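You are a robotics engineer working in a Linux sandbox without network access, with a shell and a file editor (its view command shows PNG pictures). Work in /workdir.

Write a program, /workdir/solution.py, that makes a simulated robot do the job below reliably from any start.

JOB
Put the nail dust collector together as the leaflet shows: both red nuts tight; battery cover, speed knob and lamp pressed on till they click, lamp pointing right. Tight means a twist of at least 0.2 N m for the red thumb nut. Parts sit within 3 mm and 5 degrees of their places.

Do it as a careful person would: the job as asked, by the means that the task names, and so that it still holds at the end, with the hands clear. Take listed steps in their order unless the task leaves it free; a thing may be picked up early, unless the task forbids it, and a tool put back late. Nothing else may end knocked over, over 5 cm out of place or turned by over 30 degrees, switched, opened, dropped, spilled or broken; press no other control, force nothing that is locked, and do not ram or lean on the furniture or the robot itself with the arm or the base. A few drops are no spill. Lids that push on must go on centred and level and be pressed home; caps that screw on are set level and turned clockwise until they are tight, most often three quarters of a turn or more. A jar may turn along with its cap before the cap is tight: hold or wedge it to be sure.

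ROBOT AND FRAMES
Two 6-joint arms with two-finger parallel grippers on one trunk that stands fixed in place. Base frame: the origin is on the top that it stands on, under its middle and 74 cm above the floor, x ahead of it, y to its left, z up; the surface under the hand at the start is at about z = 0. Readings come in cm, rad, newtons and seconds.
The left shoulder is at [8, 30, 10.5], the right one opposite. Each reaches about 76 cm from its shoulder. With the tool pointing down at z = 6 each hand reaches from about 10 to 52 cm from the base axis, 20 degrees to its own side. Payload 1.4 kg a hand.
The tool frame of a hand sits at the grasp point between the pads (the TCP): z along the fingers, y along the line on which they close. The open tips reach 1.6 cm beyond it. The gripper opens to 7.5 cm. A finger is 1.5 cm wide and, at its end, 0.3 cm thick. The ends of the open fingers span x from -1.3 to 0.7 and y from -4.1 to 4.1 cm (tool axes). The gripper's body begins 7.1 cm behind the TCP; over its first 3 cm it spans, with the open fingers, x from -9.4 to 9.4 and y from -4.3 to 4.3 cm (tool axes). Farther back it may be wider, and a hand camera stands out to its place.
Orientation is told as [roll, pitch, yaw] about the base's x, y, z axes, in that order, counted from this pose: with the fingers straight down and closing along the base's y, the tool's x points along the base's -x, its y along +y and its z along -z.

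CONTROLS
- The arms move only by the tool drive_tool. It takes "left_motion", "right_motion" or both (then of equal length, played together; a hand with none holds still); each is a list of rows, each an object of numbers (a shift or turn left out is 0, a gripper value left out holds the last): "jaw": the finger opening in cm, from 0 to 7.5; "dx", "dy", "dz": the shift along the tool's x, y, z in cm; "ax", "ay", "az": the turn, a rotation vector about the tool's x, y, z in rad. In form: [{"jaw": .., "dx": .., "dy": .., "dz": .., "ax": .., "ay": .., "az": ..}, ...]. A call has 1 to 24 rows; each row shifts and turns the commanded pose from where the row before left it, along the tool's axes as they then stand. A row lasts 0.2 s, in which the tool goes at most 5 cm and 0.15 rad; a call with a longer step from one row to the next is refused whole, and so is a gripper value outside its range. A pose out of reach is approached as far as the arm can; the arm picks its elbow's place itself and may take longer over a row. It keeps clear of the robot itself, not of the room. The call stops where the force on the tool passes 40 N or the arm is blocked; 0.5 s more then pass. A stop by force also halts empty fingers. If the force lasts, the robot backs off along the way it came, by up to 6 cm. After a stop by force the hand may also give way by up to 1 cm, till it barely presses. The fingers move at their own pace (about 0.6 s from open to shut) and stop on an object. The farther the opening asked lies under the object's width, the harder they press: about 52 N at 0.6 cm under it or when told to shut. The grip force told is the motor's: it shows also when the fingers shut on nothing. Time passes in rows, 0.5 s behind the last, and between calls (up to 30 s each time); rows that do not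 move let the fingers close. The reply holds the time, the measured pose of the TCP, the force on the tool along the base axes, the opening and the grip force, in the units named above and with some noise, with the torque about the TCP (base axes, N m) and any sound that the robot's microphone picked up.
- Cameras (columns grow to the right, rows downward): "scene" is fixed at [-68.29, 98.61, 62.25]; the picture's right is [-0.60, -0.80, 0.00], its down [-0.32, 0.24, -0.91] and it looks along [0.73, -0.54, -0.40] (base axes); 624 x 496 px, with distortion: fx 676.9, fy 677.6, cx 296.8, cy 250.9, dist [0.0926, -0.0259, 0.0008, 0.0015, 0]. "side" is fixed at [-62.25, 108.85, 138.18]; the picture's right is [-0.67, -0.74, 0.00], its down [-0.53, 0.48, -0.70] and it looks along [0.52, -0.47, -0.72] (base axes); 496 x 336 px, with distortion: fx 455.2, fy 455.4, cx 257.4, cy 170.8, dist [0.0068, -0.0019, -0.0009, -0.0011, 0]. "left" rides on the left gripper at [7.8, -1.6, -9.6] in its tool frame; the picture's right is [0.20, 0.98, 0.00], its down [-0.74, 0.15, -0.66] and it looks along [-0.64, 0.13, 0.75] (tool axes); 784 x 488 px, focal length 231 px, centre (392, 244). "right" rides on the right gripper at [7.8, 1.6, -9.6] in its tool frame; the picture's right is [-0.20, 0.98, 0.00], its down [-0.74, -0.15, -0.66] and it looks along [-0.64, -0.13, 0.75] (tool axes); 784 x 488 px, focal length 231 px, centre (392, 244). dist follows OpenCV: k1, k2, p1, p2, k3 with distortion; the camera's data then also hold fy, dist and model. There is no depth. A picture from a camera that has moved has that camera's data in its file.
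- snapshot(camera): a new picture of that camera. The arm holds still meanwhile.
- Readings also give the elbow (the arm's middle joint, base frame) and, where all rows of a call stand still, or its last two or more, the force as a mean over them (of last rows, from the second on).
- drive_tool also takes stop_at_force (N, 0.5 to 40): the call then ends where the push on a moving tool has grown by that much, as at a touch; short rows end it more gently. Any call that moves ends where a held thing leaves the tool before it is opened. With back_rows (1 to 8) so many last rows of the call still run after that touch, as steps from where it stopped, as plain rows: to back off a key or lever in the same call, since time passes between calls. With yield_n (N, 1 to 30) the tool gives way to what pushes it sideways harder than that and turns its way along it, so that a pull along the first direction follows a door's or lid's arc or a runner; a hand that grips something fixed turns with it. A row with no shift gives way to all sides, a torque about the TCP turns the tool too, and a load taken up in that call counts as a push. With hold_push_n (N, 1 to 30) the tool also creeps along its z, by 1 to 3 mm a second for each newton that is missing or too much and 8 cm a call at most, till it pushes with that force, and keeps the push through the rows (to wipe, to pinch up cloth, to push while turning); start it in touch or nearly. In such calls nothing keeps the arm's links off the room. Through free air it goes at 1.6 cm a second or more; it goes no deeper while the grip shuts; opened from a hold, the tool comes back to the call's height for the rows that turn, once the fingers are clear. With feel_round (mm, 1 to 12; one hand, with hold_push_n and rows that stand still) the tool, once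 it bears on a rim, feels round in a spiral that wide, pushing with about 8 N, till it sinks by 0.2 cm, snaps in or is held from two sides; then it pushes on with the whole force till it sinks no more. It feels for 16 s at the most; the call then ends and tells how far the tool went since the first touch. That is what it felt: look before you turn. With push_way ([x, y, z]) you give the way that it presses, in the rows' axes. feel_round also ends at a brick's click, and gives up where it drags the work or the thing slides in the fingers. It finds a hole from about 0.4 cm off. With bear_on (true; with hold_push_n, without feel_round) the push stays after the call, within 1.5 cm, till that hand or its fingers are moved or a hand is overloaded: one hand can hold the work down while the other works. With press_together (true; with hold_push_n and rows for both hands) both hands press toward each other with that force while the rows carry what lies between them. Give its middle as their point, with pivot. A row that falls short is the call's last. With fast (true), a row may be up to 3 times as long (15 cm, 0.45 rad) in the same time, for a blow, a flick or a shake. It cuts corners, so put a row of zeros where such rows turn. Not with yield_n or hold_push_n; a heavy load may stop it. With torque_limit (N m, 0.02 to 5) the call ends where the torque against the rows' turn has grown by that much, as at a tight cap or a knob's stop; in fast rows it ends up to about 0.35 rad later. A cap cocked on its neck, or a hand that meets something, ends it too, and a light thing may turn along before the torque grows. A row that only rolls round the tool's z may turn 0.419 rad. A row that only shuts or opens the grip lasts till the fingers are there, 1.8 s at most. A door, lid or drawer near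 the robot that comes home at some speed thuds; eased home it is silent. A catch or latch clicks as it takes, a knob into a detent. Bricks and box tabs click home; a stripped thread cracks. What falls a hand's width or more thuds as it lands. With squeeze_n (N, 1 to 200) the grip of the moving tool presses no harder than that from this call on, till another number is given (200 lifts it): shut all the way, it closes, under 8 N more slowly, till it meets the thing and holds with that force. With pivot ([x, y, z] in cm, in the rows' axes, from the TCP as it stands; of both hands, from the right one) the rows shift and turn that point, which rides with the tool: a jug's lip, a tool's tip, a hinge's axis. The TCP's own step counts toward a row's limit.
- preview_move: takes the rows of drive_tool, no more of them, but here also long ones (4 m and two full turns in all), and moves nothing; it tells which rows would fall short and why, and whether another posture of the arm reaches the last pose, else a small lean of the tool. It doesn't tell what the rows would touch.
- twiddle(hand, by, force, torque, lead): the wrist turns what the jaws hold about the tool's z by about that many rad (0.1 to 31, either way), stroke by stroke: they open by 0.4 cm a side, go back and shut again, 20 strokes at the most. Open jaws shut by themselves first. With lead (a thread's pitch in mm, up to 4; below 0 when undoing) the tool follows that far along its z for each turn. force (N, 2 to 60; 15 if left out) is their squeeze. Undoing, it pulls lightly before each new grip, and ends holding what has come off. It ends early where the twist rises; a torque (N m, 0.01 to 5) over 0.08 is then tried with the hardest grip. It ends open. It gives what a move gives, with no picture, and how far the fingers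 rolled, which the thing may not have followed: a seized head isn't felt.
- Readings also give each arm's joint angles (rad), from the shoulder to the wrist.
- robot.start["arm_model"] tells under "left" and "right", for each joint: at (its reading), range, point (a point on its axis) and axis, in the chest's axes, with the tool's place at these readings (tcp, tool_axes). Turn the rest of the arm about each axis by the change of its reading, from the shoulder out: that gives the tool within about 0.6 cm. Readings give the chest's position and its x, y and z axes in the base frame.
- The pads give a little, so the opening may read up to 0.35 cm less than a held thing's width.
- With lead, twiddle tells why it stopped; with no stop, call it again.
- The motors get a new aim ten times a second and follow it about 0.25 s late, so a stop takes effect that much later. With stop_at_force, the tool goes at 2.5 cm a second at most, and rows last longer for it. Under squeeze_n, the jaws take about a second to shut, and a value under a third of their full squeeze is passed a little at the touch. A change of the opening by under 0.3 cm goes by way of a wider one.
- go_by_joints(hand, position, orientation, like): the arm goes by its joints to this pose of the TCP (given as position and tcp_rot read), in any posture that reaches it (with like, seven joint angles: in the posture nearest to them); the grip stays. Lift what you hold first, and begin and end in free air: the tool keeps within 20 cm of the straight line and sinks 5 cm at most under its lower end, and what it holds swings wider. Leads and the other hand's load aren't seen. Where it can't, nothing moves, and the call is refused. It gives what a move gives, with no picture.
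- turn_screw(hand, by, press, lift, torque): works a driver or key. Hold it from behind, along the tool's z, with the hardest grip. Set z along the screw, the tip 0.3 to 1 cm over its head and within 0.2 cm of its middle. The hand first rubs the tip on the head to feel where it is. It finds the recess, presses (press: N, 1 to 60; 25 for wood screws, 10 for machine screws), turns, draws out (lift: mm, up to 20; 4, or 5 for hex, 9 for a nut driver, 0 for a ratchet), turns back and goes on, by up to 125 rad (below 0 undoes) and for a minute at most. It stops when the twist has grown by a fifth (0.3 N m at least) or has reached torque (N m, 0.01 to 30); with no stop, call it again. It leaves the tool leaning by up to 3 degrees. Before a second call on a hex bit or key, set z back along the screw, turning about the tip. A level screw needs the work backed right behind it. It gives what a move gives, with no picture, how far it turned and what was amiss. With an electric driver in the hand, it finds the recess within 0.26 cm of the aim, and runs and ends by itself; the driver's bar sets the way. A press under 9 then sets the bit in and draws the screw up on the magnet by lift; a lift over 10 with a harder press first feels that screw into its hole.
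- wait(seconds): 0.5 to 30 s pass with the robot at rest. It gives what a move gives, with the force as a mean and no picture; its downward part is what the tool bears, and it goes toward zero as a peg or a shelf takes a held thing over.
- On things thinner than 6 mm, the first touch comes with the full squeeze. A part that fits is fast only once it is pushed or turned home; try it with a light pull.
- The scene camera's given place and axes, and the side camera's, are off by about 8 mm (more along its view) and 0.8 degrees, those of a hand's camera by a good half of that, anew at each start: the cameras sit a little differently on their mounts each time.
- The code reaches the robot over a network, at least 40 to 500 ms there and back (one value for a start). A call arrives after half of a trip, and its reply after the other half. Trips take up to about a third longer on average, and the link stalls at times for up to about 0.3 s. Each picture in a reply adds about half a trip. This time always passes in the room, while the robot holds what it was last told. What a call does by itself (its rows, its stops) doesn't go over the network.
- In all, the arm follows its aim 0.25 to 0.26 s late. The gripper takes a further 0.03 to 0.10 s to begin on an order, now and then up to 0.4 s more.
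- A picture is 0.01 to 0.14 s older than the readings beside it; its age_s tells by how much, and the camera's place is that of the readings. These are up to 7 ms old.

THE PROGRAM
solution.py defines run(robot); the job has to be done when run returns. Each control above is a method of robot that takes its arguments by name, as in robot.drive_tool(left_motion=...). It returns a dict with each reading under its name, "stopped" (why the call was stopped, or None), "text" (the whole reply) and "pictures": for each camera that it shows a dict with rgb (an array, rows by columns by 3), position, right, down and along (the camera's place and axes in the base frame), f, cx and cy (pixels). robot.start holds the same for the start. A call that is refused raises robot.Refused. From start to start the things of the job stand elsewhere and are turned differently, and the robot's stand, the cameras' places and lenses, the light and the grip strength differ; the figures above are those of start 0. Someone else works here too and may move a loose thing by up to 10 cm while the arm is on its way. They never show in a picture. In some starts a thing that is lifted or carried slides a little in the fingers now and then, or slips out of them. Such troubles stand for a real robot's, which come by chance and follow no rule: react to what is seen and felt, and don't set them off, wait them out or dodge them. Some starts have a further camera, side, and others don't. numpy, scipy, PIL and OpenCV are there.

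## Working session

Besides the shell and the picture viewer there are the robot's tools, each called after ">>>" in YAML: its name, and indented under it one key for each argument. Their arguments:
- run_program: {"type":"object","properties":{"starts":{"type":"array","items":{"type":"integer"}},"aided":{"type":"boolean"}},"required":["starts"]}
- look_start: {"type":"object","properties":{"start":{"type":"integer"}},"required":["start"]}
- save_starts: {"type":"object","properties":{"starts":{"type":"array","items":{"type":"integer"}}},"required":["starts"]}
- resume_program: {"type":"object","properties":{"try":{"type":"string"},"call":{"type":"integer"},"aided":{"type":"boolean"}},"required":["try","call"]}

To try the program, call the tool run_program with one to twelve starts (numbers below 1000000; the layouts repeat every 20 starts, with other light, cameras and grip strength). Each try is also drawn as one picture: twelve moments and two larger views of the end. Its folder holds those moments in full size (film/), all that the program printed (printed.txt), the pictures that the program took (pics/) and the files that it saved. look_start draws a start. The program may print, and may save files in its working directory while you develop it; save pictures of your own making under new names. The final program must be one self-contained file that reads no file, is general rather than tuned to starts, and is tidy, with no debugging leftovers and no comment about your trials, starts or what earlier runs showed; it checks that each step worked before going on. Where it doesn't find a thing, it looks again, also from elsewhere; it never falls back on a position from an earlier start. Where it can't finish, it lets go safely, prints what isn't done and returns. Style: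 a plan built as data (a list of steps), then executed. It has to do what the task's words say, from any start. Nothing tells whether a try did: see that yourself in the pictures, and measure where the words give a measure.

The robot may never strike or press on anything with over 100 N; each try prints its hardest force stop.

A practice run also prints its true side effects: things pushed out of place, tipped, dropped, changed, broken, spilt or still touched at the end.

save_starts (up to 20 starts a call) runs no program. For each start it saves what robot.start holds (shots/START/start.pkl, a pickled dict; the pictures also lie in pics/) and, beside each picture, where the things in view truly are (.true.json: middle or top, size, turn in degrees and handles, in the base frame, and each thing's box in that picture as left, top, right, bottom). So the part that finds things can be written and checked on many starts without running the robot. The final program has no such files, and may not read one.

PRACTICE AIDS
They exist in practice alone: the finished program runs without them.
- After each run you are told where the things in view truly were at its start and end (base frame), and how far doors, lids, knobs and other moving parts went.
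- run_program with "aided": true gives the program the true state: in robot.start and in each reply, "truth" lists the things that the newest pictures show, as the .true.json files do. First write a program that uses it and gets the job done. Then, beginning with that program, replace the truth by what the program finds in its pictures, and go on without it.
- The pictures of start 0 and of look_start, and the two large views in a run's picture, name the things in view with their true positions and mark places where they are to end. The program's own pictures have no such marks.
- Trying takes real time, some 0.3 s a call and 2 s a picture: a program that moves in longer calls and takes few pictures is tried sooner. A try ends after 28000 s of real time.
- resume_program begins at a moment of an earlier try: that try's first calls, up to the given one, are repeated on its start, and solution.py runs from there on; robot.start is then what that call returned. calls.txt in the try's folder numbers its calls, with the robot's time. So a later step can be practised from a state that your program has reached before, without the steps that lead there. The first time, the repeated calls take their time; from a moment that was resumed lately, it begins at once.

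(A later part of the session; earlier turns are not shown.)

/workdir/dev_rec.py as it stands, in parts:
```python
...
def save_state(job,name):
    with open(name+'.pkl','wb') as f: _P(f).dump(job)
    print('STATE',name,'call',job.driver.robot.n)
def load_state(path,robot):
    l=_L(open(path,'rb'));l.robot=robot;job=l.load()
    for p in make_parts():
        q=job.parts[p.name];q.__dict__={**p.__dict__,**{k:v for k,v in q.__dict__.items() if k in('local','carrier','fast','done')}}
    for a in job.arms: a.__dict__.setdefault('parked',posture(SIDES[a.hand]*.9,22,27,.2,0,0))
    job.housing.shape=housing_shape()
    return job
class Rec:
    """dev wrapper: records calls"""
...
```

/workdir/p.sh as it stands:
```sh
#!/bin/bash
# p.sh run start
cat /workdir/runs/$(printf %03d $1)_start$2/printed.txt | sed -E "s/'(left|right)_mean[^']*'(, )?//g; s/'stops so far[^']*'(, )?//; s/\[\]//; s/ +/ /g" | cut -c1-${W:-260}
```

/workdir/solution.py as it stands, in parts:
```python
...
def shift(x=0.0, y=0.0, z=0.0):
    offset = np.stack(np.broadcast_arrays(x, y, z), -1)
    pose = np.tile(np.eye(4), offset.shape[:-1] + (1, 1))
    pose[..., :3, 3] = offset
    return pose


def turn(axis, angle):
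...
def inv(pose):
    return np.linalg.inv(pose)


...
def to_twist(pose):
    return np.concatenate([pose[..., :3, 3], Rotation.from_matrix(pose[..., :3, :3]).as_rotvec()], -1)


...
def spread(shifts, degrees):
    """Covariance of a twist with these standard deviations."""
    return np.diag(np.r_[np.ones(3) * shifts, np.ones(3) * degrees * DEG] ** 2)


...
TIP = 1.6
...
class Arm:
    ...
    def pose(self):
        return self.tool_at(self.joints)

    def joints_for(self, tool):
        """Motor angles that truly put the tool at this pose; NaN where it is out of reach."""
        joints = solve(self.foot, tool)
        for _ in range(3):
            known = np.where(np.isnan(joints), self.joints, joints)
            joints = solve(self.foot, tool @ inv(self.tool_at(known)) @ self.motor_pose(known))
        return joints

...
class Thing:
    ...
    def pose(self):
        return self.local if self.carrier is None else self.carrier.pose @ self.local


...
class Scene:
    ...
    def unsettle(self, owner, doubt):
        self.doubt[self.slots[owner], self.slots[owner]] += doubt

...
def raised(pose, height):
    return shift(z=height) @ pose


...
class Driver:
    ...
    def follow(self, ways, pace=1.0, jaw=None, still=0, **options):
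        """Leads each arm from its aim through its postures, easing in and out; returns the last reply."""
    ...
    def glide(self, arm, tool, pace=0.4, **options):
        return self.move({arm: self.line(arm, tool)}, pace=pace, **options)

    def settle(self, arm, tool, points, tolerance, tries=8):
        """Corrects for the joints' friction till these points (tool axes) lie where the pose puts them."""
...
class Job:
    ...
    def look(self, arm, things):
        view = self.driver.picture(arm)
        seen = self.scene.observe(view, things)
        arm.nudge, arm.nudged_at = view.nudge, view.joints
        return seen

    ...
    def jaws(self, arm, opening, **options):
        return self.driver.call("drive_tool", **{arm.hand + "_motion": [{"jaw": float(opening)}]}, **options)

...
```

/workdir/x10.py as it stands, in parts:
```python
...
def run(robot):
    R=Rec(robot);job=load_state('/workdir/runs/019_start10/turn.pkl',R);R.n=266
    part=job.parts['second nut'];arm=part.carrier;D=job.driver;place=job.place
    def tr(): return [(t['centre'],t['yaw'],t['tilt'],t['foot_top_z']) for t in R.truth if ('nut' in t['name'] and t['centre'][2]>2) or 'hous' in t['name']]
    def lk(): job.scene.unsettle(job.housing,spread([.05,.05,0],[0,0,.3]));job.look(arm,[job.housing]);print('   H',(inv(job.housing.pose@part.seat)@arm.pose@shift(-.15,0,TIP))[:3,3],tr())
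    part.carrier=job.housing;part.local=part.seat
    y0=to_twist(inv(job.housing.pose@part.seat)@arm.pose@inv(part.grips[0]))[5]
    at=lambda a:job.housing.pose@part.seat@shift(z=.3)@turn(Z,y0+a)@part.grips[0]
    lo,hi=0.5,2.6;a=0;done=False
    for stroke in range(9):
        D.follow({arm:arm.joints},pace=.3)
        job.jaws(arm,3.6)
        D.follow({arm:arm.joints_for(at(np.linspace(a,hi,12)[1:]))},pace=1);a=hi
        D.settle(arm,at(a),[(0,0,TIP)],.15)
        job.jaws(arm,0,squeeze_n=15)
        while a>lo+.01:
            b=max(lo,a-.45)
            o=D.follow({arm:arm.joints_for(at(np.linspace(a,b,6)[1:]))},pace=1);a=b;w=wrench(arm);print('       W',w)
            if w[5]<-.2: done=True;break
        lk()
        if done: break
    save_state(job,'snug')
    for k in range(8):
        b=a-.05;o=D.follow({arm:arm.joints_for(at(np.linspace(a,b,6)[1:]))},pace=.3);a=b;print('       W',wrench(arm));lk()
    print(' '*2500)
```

```bash
cd /workdir && W=200 ./p.sh 22 10 | grep -E " W | H |STATE|Error" | cut -c1-170; W=200 ./p.sh 22 10 | tail -42 | grep ' #.* t'
```

```text
 W [ 2.08 0.31 1.29 -0.09 0.56 -0.04]
 W [ 1.96 1.13 1.69 -0.18 0.53 -0.14]
 W [ 3.59 0.26 2.14 -0.09 0.86 -0.14]
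 W [ 3.26 0.29 1.94 -0.09 0.75 -0.11]
 W [ 0.12 -1.42 1.19 0.28 -0.03 -0.06]
 H [ 0.08 0.00 0.58] [([26.2, -17.9, 4.8], -77.0, 0, [0.0, 9.6]), ([25.1, -24.3, 4.4], -3.0, 0, [3.6, 5.2])]
 W [-0.05 1.95 0.91 -0.36 0.12 -0.14]
 W [ 1.12 1.46 1.57 -0.29 0.37 -0.11]
 W [ 4.78 3.46 2.40 -0.76 1.27 -0.26]
 H [-0.01 0.09 0.60] [([26.2, -17.9, 4.8], -77.0, 0, [0.0, 9.6]), ([25.1, -24.4, 4.3], -79.0, 0, [3.5, 5.1])]
STATE snug call 286
 W [ 1.83 1.62 1.54 -0.37 0.54 -0.09]
 H [-0.05 0.08 0.60] [([26.2, -17.9, 4.8], -77.0, 0, [0.0, 9.6]), ([25.1, -24.4, 4.3], -82.0, 0, [3.5, 5.1])]
 W [ 0.83 -0.10 1.00 -0.01 0.23 -0.09]
 H [-0.04 0.08 0.60] [([26.2, -17.9, 4.8], -77.0, 0, [0.0, 9.6]), ([25.1, -24.4, 4.3], -85.0, 0, [3.5, 5.1])]
 W [ 1.73 0.25 1.42 -0.11 0.46 -0.11]
 H [-0.04 0.09 0.59] [([26.2, -17.9, 4.8], -77.0, 0, [0.0, 9.6]), ([25.1, -24.4, 4.3], -88.0, 0, [3.5, 5.1])]
 W [ 2.58 0.11 1.56 -0.08 0.68 -0.13]
 H [-0.03 0.09 0.59] [([26.2, -17.9, 4.8], -77.0, 0, [0.0, 9.6]), ([25.1, -24.4, 4.3], -90.0, 0, [3.5, 5.1])]
 W [ 2.17 0.55 1.75 -0.15 0.58 -0.09]
 H [-0.02 0.10 0.58] [([26.2, -17.9, 4.8], -77.0, 0, [0.0, 9.6]), ([25.1, -24.4, 4.3], -93.0, 0, [3.5, 5.1])]
 W [ 3.10 1.69 2.12 -0.40 0.84 -0.12]
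 H [-0.01 0.11 0.58] [([26.2, -17.9, 4.8], -77.0, 0, [0.0, 9.6]), ([25.1, -24.4, 4.3], -96.0, 0, [3.5, 5.1])]
 W [ 1.17 0.11 1.18 -0.06 0.34 -0.09]
 H [-0.00 0.10 0.58] [([26.2, -17.9, 4.8], -77.0, 0, [0.0, 9.6]), ([25.1, -24.4, 4.3], -99.0, 0, [3.5, 5.1])]
 W [-1.10 -0.49 0.95 0.14 -0.21 -0.05]
 H [ 0.01 0.09 0.58] [([26.2, -17.9, 4.8], -77.0, 0, [0.0, 9.6]), ([25.1, -24.4, 4.3], -102.0, 0, [3.5, 5.1])]
 #283 t386.6 r [ 24.96 -22.77 5.89] F [-2.1, -2.6, -0.4] [0.12, -0.03, 0.06] g 2.46 15.0 
 #284 t388.4 r [ 25.05 -23.01 5.71] F [-2.5, 0.3, 0.3] [-0.02, -0.1, 0.05] g 2.46 14.3 
 #285 t390.3 r [ 25.07 -23.27 5.62] F [-1.3, 1.3, 0.0] [0.08, 0.1, 0.08] g 2.46 14.5 
 #287 t392.1 r [ 25.08 -23.28 5.60] F [-4.7, 0.4, 0.0] [-0.04, -0.12, 0.0] g 2.46 14.2 
 #289 t393.9 r [ 25.08 -23.31 5.61] F [0.1, 0.0, 0.1] [0.04, 0.02, 0.06] g 2.46 14.7 
 #291 t395.7 r [ 25.06 -23.32 5.60] F [-4.4, -0.5, -0.2] [-0.06, -0.08, 0.02] g 2.46 14.7 
 #293 t397.6 r [ 25.07 -23.33 5.61] F [0.4, 0.6, 0.0] [-0.08, -0.02, 0.05] g 2.46 14.3 
 #295 t399.4 r [ 25.05 -23.37 5.59] F [-2.0, 0.3, 0.6] [-0.19, -0.07, 0.02] g 2.46 14.7 
 #297 t401.3 r [ 25.05 -23.41 5.57] F [-3.0, -0.1, -0.2] [-0.06, -0.1, 0.06] g 2.46 14.0 
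 #299 t403.1 r [ 25.06 -23.40 5.59] F [1.9, -0.1, -1.2] [0.12, 0.09, 0.01] g 2.46 14.7 
 #301 t404.9 r [ 25.09 -23.46 5.58] F [-2.3, 0.5, -0.5] [0.03, -0.06, 0.0] g 2.46 14.5 
```

```bash
cd /workdir && sed -i 's/if w\[5\]<-.2:/if arm.torque[2]>.2:/' x10.py && cat src/*.py dev_rec.py xl.py x10.py > solution.py
```

```text
(no output)
```

>>> resume_program:
  try: "019_start10"
  call: 266
  aided: true

```text
start 10: the program ran to its end; ended at 532 s after 113 calls; force stops 0; side effects: dc nut1 is still touched; picture: runs/023_start10/film.png
truly, at the start (base frame, cm): dust collector housing middle [26.4, -17.9, 4.8], turned -76.0 degrees; fan unit middle [22.1, -44.1, 2.0], turned 178.0 degrees; pleated filter middle [31.1, 12.6, 1.3], turned -168.0 degrees; metal grille middle [57.5, 13.1, 0.9], turned 165.0 degrees; battery pack middle [21.6, -67.6, 1.2], turned 177.0 degrees; dust brush middle [52.3, -65.6, 3.4], turned -10.0 degrees; wrist rest middle [57.0, -55.0, 1.7], turned -17.0 degrees; red thumb nut middle [31.4, -55.0, 0.8], turned 51.0 degrees; red thumb nut middle [47.9, -25.7, 0.8], turned -137.0 degrees; battery cover middle [39.5, -59.5, 0.9], turned -62.0 degrees; speed knob middle [7.4, -47.6, 0.9], turned -156.0 degrees; clip-on lamp middle [24.4, -58.2, 4.9], turned 88.0 degrees
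truly, at the end (base frame, cm): dust collector housing middle [26.1, -18.0, 4.8], turned -77.0 degrees; fan unit middle [23.6, -18.5, 2.9], turned -77.0 degrees; pleated filter middle [31.1, 12.6, 1.3], turned -168.0 degrees; metal grille middle [57.5, 13.1, 0.9], turned 165.0 degrees; battery pack middle [21.6, -67.6, 1.2], turned 177.0 degrees; dust brush middle [52.3, -65.6, 3.4], turned -10.0 degrees; wrist rest middle [57.0, -55.0, 1.7], turned -17.0 degrees; red thumb nut middle [31.4, -55.0, 0.8], turned 51.0 degrees; red thumb nut middle [25.0, -24.4, 4.1], turned 143.0 degrees; battery cover middle [39.5, -59.5, 0.9], turned -62.0 degrees; speed knob middle [7.4, -47.6, 0.9], turned -156.0 degrees; clip-on lamp middle [24.4, -58.2, 4.9], turned 88.0 degrees; folded purple t-shirt middle [26.6, 72.3, 0.9], turned -91.0 degrees; dust collector leaflet middle [62.1, -20.0, 13.3], turned -90.0 degrees
```

```bash
cd /workdir && W=200 ./p.sh 23 10 | grep -E " H |STATE|Error" | cut -c1-170; W=200 ./p.sh 23 10 | tail -52 | grep ' #.* t'
```

```text
 H [ 0.07 -0.02 0.59] [([26.2, -17.9, 4.8], -77.0, 0, [0.0, 9.6]), ([25.1, -24.4, 4.4], -3.0, 0, [3.6, 5.2])]
 H [ 0.07 -0.00 0.59] [([26.2, -18.0, 4.8], -77.0, 0, [0.0, 9.6]), ([25.1, -24.4, 4.3], -122.0, 0, [3.5, 5.1])]
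 H [ 0.07 -0.05 0.59] [([26.2, -18.0, 4.8], -77.0, 0, [0.0, 9.6]), ([25.0, -24.4, 4.3], 118.0, 0, [3.5, 5.1])]
 H [ 0.07 -0.02 0.54] [([26.2, -18.0, 4.8], -77.0, 0, [0.0, 9.6]), ([25.0, -24.4, 4.3], -2.0, 0, [3.5, 5.1])]
 H [ 0.07 0.06 0.65] [([26.2, -18.0, 4.8], -77.0, 0, [0.0, 9.6]), ([25.0, -24.4, 4.2], -122.0, 0, [3.4, 5.0])]
 H [ 0.07 0.12 0.60] [([26.1, -18.0, 4.8], -77.0, 0, [0.0, 9.6]), ([25.0, -24.4, 4.2], 117.0, 0, [3.4, 5.0])]
 H [ 0.06 -0.05 0.64] [([26.1, -18.0, 4.8], -77.0, 0, [0.0, 9.6]), ([25.0, -24.4, 4.2], -2.0, 0, [3.4, 5.0])]
 H [-0.04 0.15 0.61] [([26.1, -18.0, 4.8], -77.0, 0, [0.0, 9.6]), ([25.0, -24.4, 4.1], -121.0, 0, [3.3, 4.9])]
 H [ 0.03 0.04 0.68] [([26.1, -18.0, 4.8], -77.0, 0, [0.0, 9.6]), ([25.0, -24.4, 4.1], 145.0, 0, [3.3, 4.9])]
STATE snug call 363
 H [ 0.06 -0.01 0.68] [([26.1, -18.0, 4.8], -77.0, 0, [0.0, 9.6]), ([25.0, -24.4, 4.1], 144.0, 0, [3.3, 4.9])]
 H [ 0.06 -0.04 0.68] [([26.1, -18.0, 4.8], -77.0, 0, [0.0, 9.6]), ([25.0, -24.4, 4.1], 144.0, 0, [3.3, 4.9])]
 H [ 0.07 -0.03 0.68] [([26.1, -18.0, 4.8], -77.0, 0, [0.0, 9.6]), ([25.0, -24.4, 4.1], 144.0, 0, [3.3, 4.9])]
 H [ 0.08 -0.01 0.67] [([26.1, -18.0, 4.8], -77.0, 0, [0.0, 9.6]), ([25.0, -24.4, 4.1], 144.0, 0, [3.3, 4.9])]
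 H [ 0.07 0.01 0.67] [([26.1, -18.0, 4.8], -77.0, 0, [0.0, 9.6]), ([25.0, -24.4, 4.1], 144.0, 0, [3.3, 4.9])]
 H [ 0.07 0.05 0.68] [([26.1, -18.0, 4.8], -77.0, 0, [0.0, 9.6]), ([25.0, -24.4, 4.1], 144.0, 0, [3.3, 4.9])]
 H [ 0.08 0.07 0.69] [([26.1, -18.0, 4.8], -77.0, 0, [0.0, 9.6]), ([25.0, -24.4, 4.1], 144.0, 0, [3.3, 4.9])]
 H [ 0.09 0.12 0.68] [([26.1, -18.0, 4.8], -77.0, 0, [0.0, 9.6]), ([25.0, -24.4, 4.1], 143.0, 0, [3.3, 4.9])]
 #354 t501.8 r [ 25.07 -23.69 5.61] F [0.2, 1.7, 0.2] [0.01, 0.0, 0.03] g 2.46 12.4 
 #355 t502.8 r [ 25.07 -23.70 5.61] F [0.2, 0.3, -0.9] [0.0, -0.02, 0.0] g 3.58 0.0 
 #356 t506.8 r [ 24.83 -22.95 6.32] F [-0.4, 0.1, 0.1] [0.01, -0.04, -0.03] g 3.58 0.1 
 #357 t507.7 r [ 24.70 -23.04 6.20] F [-0.2, 1.2, 1.1] [-0.04, 0.04, -0.04] g 3.58 0.1 
 #358 t509.3 r [ 24.86 -22.86 6.21] F [0.7, 0.2, -0.1] [-0.08, 0.18, -0.05] g 2.49 14.7 {'squeeze_n': 15} 
 #359 t511.2 r [ 24.86 -22.89 6.03] F [-0.1, -1.7, 0.0] [0.03, 0.12, 0.05] g 2.49 14.1 
 #360 t513.0 r [ 24.91 -23.08 5.84] F [-0.5, -1.3, -0.2] [0.04, 0.09, 0.06] g 2.49 14.8 
 #361 t514.9 r [ 24.93 -23.31 5.73] F [-1.4, 1.3, 0.4] [-0.07, 0.03, 0.13] g 2.49 15.0 
 #362 t516.7 r [ 24.96 -23.59 5.65] F [0.4, 1.3, 0.2] [-0.01, 0.05, 0.22] g 2.49 16.5 
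 #364 t518.5 r [ 24.92 -23.61 5.68] F [1.4, 0.7, 0.3] [0.11, 0.07, 0.15] g 2.52 16.4 
 #366 t520.4 r [ 24.91 -23.65 5.67] F [-0.4, 0.3, 0.5] [0.05, 0.04, 0.15] g 2.52 16.5 
 #368 t522.2 r [ 24.89 -23.63 5.65] F [-1.3, -2.0, 0.0] [0.0, -0.04, 0.17] g 2.52 16.2 
 #370 t524.1 r [ 24.91 -23.66 5.65] F [-1.3, -0.6, -0.2] [0.07, -0.02, 0.13] g 2.52 15.7 
 #372 t525.9 r [ 24.95 -23.67 5.66] F [1.3, -0.1, 0.2] [0.05, 0.07, 0.09] g 2.49 15.1 
 #374 t527.8 r [ 25.00 -23.71 5.68] F [0.4, 1.2, 0.3] [-0.11, -0.07, 0.11] g 2.46 14.4 
 #376 t529.6 r [ 24.98 -23.68 5.70] F [-1.6, -1.2, -0.3] [0.17, 0.01, 0.21] g 2.46 14.1 
 #378 t531.4 r [ 25.01 -23.69 5.68] F [-1.8, -1.3, -0.2] [0.22, -0.02, 0.14] g 2.46 14.0 
```

```bash
cd /workdir && cat > x11.py <<'EOF'
def run(robot):
    R=Rec(robot);job=load_state('/workdir/runs/023_start10/snug.pkl',R);R.n=363
    part=job.parts['second nut'];arm=job.arms[1];D=job.driver
    def tr(): return [(t['centre'],t['yaw'],t['tilt'],t['foot_top_z']) for t in R.truth if ('nut' in t['name'] and t['centre'][2]>2) or 'hous' in t['name']]
    def lk(): job.scene.unsettle(job.housing,spread([.05,.05,0],[0,0,.3]));job.look(arm,[job.housing]);print('   H',(inv(job.housing.pose@part.seat)@arm.pose@shift(-.15,0,TIP))[:3,3],tr())
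    y0=to_twist(inv(job.housing.pose@part.seat)@arm.pose@inv(part.grips[0]))[5]
    at=lambda a:job.housing.pose@part.seat@shift(z=.3)@turn(Z,y0+a)@part.grips[0]
    a=0;hi=1.6
    for sq in (30,200):
        D.follow({arm:arm.joints},pace=.3)
        job.jaws(arm,3.6)
        D.follow({arm:arm.joints_for(at(np.linspace(a,hi,12)[1:]))},pace=1);a=hi
        D.settle(arm,at(a),[(0,0,TIP)],.15)
        job.jaws(arm,0,squeeze_n=sq)
        for k in range(14):
            b=a-(.02 if k<6 else .08);o=D.follow({arm:arm.joints_for(at(np.linspace(a,b,6)[1:]))},pace=.3,still=3);a=b
            if k%2: lk()
    print(o['text'])
    D.follow({arm:arm.joints},pace=.3);job.jaws(arm,3.6);D.glide(arm,raised(arm.pose,3));lk()
    save_state(job,'tight')
    print(' '*2500)
EOF
cat src/*.py dev_rec.py xl.py x11.py > solution.py
```

```text
(no output)
```

>>> resume_program:
  try: "023_start10"
  call: 363
  aided: true

```text
start 10: the program ran to its end; ended at 592 s after 56 calls; force stops 0; side effects: none; picture: runs/024_start10/film.png
truly, at the start (base frame, cm): dust collector housing middle [26.4, -17.9, 4.8], turned -76.0 degrees; fan unit middle [22.1, -44.1, 2.0], turned 178.0 degrees; pleated filter middle [31.1, 12.6, 1.3], turned -168.0 degrees; metal grille middle [57.5, 13.1, 0.9], turned 165.0 degrees; battery pack middle [21.6, -67.6, 1.2], turned 177.0 degrees; dust brush middle [52.3, -65.6, 3.4], turned -10.0 degrees; wrist rest middle [57.0, -55.0, 1.7], turned -17.0 degrees; red thumb nut middle [31.4, -55.0, 0.8], turned 51.0 degrees; red thumb nut middle [47.9, -25.7, 0.8], turned -137.0 degrees; battery cover middle [39.5, -59.5, 0.9], turned -62.0 degrees; speed knob middle [7.4, -47.6, 0.9], turned -156.0 degrees; clip-on lamp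 middle [24.4, -58.2, 4.9], turned 88.0 degrees
truly, at the end (base frame, cm): dust collector housing middle [26.1, -18.0, 4.8], turned -77.0 degrees; fan unit middle [23.6, -18.5, 2.9], turned -78.0 degrees; pleated filter middle [31.1, 12.6, 1.3], turned -168.0 degrees; metal grille middle [57.5, 13.1, 0.9], turned 165.0 degrees; battery pack middle [21.6, -67.6, 1.2], turned 177.0 degrees; dust brush middle [52.3, -65.6, 3.4], turned -10.0 degrees; wrist rest middle [57.0, -55.0, 1.7], turned -17.0 degrees; red thumb nut middle [31.4, -55.0, 0.8], turned 51.0 degrees; red thumb nut middle [25.0, -24.4, 4.1], turned 111.0 degrees; battery cover middle [39.5, -59.5, 0.9], turned -62.0 degrees; speed knob middle [7.4, -47.6, 0.9], turned -156.0 degrees; clip-on lamp middle [24.4, -58.2, 4.9], turned 88.0 degrees; folded purple t-shirt middle [26.6, 72.3, 0.9], turned -91.0 degrees; dust collector leaflet middle [62.1, -20.0, 13.3], turned -90.0 degrees
```

```bash
cd /workdir && W=200 ./p.sh 24 10 | grep -v look
```

```text
 #364 t518.0 r [ 24.96 -23.59 5.66] F [-0.6, 1.0, 0.6] [0.09, -0.07, -0.05] g 2.49 15.4 
 #365 t519.1 r [ 24.98 -23.64 5.66] F [-0.4, 0.8, 0.1] [-0.04, 0.0, -0.02] g 3.61 0.1 
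 #366 t522.5 r [ 24.82 -22.97 6.27] F [1.3, 0.0, -0.5] [0.04, -0.05, -0.03] g 3.61 0.0 
 #367 t523.4 r [ 24.64 -22.98 6.13] F [3.6, -0.6, 2.2] [0.01, 0.01, 0.01] g 3.61 0.1 
 #368 t524.8 r [ 24.84 -22.82 6.15] F [1.8, 0.0, 0.2] [-0.03, 0.14, -0.01] g 2.46 27.6 {'squeeze_n': 30} 
 #369 t526.3 r [ 24.87 -22.92 6.14] F [-0.8, -0.2, -1.0] [-0.03, 0.01, 0.11] g 2.46 27.2 
 #370 t527.7 r [ 24.88 -22.94 6.13] F [0.5, -1.5, -0.8] [-0.08, 0.06, 0.2] g 2.46 27.5 
 H [ 0.01 0.03 0.73] [([26.1, -18.0, 4.8], -77.0, 0, [0.0, 9.6]), ([25.0, -24.4, 4.1], 144.0, 0, [3.3, 4.9])]
 #372 t529.5 r [ 24.92 -22.97 6.12] F [-1.0, -0.6, -0.6] [-0.18, 0.23, 0.2] g 2.46 27.2 
 #373 t531.0 r [ 24.91 -22.93 6.11] F [0.5, 0.5, 0.3] [-0.16, 0.02, 0.26] g 2.46 27.4 
 H [ 0.00 0.02 0.74] [([26.1, -18.0, 4.8], -77.0, 0, [0.0, 9.6]), ([25.0, -24.4, 4.1], 143.0, 0, [3.3, 4.9])]
 #375 t532.8 r [ 24.93 -22.98 6.09] F [-1.6, -1.5, 1.1] [-0.07, 0.2, 0.25] g 2.46 27.7 
 #376 t534.3 r [ 24.93 -22.98 6.08] F [-0.9, -0.1, 0.1] [-0.06, -0.16, 0.24] g 2.49 28.0 
 H [-0.01 0.01 0.73] [([26.1, -18.0, 4.8], -77.0, 0, [0.0, 9.6]), ([25.0, -24.4, 4.1], 141.0, 0, [3.3, 4.9])]
 #378 t536.6 r [ 24.93 -22.98 6.04] F [-0.6, -0.9, -0.6] [-0.04, 0.22, 0.24] g 2.49 27.6 
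 #379 t538.7 r [ 24.90 -22.89 6.02] F [-0.6, -1.2, 0.2] [0.07, -0.16, 0.26] g 2.49 28.2 
 H [-0.11 0.00 0.74] [([26.1, -18.0, 4.8], -77.0, 0, [0.0, 9.6]), ([25.0, -24.4, 4.1], 138.0, 0, [3.3, 4.9])]
 #381 t541.1 r [ 24.89 -22.88 6.00] F [-0.1, 0.3, 0.7] [0.04, 0.27, 0.22] g 2.49 27.9 
 #382 t543.1 r [ 24.93 -22.99 5.95] F [-1.4, -1.3, -1.1] [0.02, -0.16, 0.15] g 2.46 27.2 
 H [-0.09 0.02 0.74] [([26.1, -18.0, 4.8], -77.0, 0, [0.0, 9.6]), ([25.0, -24.4, 4.1], 138.0, 0, [3.3, 4.9])]
 #384 t545.5 r [ 24.92 -22.96 5.93] F [-1.1, 0.4, 0.3] [-0.12, 0.08, 0.16] g 2.44 26.1 
 #385 t547.5 r [ 24.92 -22.93 5.89] F [-2.1, -0.8, -0.3] [0.08, 0.2, 0.22] g 2.44 30.3 
 H [-0.20 0.05 0.73] [([26.1, -18.0, 4.8], -77.0, 0, [0.0, 9.6]), ([25.0, -24.4, 4.1], 137.0, 0, [3.3, 4.9])]
 #387 t550.0 r [ 24.94 -22.97 5.89] F [-2.0, 0.0, -0.2] [-0.05, -0.16, 0.36] g 2.44 30.7 
 #388 t552.0 r [ 24.95 -22.98 5.86] F [0.0, -0.7, 0.6] [0.1, 0.28, 0.36] g 2.44 30.4 
 H [-0.18 0.07 0.74] [([26.1, -18.0, 4.8], -77.0, 0, [0.0, 9.6]), ([25.0, -24.4, 4.1], 132.0, 0, [3.3, 4.9])]
 #390 t553.8 r [ 24.95 -22.94 5.88] F [-0.2, 0.2, -0.6] [0.08, 0.09, 0.03] g 2.44 30.3 
 #391 t554.8 r [ 24.93 -22.93 5.88] F [0.9, 0.3, 0.4] [0.0, 0.01, 0.0] g 3.64 0.1 
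 #392 t557.1 r [ 24.95 -22.99 6.19] F [1.9, 3.1, 1.6] [-0.06, 0.0, -0.05] g 3.64 0.1 
 #393 t557.9 r [ 24.86 -22.95 6.13] F [1.2, 0.0, 0.9] [0.01, 0.02, -0.04] g 3.64 0.0 
 #394 t559.0 r [ 24.90 -22.92 6.11] F [-1.3, 0.1, -0.9] [-0.04, -0.1, -0.03] g 2.46 51.3 {'squeeze_n': 200} 
 #395 t560.5 r [ 24.95 -22.98 6.10] F [0.9, -0.8, -0.8] [-0.31, 0.23, 0.08] g 2.44 51.1 
 #396 t561.9 r [ 24.96 -23.00 6.08] F [-0.3, -1.5, -0.2] [-0.03, 0.24, 0.13] g 2.44 51.0 
 H [ 0.05 0.05 0.69] [([26.1, -18.0, 4.8], -77.0, 0, [0.0, 9.6]), ([25.0, -24.4, 4.1], 132.0, 0, [3.3, 4.9])]
 #398 t563.7 r [ 24.95 -22.94 6.06] F [0.0, -1.4, -0.4] [-0.25, 0.12, 0.16] g 2.44 50.9 
 #399 t565.2 r [ 24.95 -22.94 6.05] F [0.2, -1.3, 0.5] [0.18, -0.12, 0.25] g 2.44 50.9 
 H [ 0.09 0.05 0.69] [([26.1, -18.0, 4.8], -77.0, 0, [0.0, 9.6]), ([25.0, -24.4, 4.1], 132.0, 0, [3.3, 4.9])]
 #401 t567.1 r [ 24.94 -22.94 6.07] F [0.4, -1.5, 0.0] [-0.04, 0.24, 0.24] g 2.44 50.9 
 #402 t568.5 r [ 24.95 -22.98 6.05] F [-0.1, -1.3, 0.8] [0.09, -0.09, 0.24] g 2.44 51.1 
 H [ 0.12 0.06 0.69] [([26.1, -18.0, 4.8], -77.0, 0, [0.0, 9.6]), ([25.0, -24.4, 4.1], 131.0, 0, [3.3, 4.9])]
 #404 t571.0 r [ 24.95 -23.05 6.00] F [-0.4, -1.0, 0.2] [-0.16, 0.29, 0.33] g 2.44 51.0 
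 #405 t573.0 r [ 24.93 -23.07 5.98] F [-1.7, -1.3, -0.3] [0.15, -0.1, 0.45] g 2.44 50.9 
 H [ 0.09 0.02 0.70] [([26.1, -18.0, 4.8], -77.0, 0, [0.0, 9.6]), ([25.0, -24.4, 4.1], 127.0, 0, [3.3, 4.9])]
 #407 t575.5 r [ 24.93 -23.10 5.95] F [-0.3, -1.3, -0.1] [0.02, 0.37, 0.45] g 2.44 50.9 
 #408 t577.6 r [ 24.91 -23.09 5.90] F [0.0, -3.4, -0.4] [0.1, 0.39, 0.46] g 2.44 51.5 
 H [ 0.07 0.00 0.71] [([26.1, -18.0, 4.8], -77.0, 0, [0.0, 9.6]), ([25.0, -24.4, 4.1], 121.0, 0, [3.3, 4.9])]
 #410 t580.0 r [ 24.91 -23.14 5.89] F [-1.0, 0.9, 0.3] [-0.08, 0.05, 0.59] g 2.44 51.1 
 #411 t582.0 r [ 24.91 -23.14 5.87] F [-1.1, 0.9, -0.8] [-0.17, 0.05, 0.6] g 2.44 51.0 
 H [ 0.06 0.00 0.71] [([26.1, -18.0, 4.8], -77.0, 0, [0.0, 9.6]), ([25.0, -24.4, 4.1], 115.0, 0, [3.3, 4.9])]
 #413 t584.4 r [ 24.92 -23.17 5.84] F [-2.2, -1.1, -0.5] [0.0, 0.09, 0.64] g 2.46 51.0 
 #414 t586.4 r [ 24.93 -23.13 5.82] F [-1.0, -0.4, 0.0] [-0.08, 0.18, 0.62] g 2.46 50.9 
 H [-0.04 0.03 0.71] [([26.1, -18.0, 4.8], -77.0, 0, [0.0, 9.6]), ([25.0, -24.4, 4.1], 112.0, 0, [3.3, 4.9])]
t: 586.4
left_position: [19.04, 46.57, 20.54]
left_tcp_rot: [0.0, -0.199, 0.901]
left_force: [0.2, -0.3, 0.0]
left_mean force: [0.14, -0.13, 0.28]
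left_ft_torque: [-0.01, 0.0, 0.01]
left_finger_gap: 7.5
left_gripper_force: 0.1
left_joint angles: [-0.904, -0.192, 0.0, 1.658, 1.478, 1.571, -0.003]
left_elbow: [4.09, 27.6, 36.4]
right_position: [24.93, -23.13, 5.82]
right_tcp_rot: [-0.066, -0.058, 1.515]
right_force: [-1.0, -0.4, 0.0]
right_mean force: [-1.75, -0.75, -0.23]
right_ft_torque: [-0.08, 0.18, 0.62]
right_finger_gap: 2.46
right_gripper_force: 50.9
right_joint angles: [0.522, -0.243, 0.0, 2.299, 0.998, 1.56, -0.991]
right_elbow: [2.29, -32.21, 36.12]
right joints allow a turn about the tool's z of: [3.316, -1.047]
chest position: [0.01, -0.0, 10.49]
chest axes: [[1.0, 0.0, 0.0], [0.0, 1.0, 0.0], [0.0, 0.0, 1.0]]
 #416 t588.4 r [ 24.91 -23.09 5.87] F [-1.2, 1.7, 0.9] [-0.06, -0.22, -0.05] g 2.46 50.9 
 #417 t589.7 r [ 24.93 -23.09 5.85] F [0.2, 1.1, 0.1] [-0.01, 0.01, -0.03] g 3.58 0.0 
 #418 t591.4 r [ 24.78 -23.08 8.76] F [0.2, 0.6, -0.4] [0.0, 0.0, 0.02] g 3.58 0.0 
 H [-0.02 -0.10 3.59] [([26.1, -18.0, 4.8], -77.0, 0, [0.0, 9.6]), ([25.0, -24.4, 4.1], 111.0, 0, [3.3, 4.9])]
STATE tight call 419
 
```

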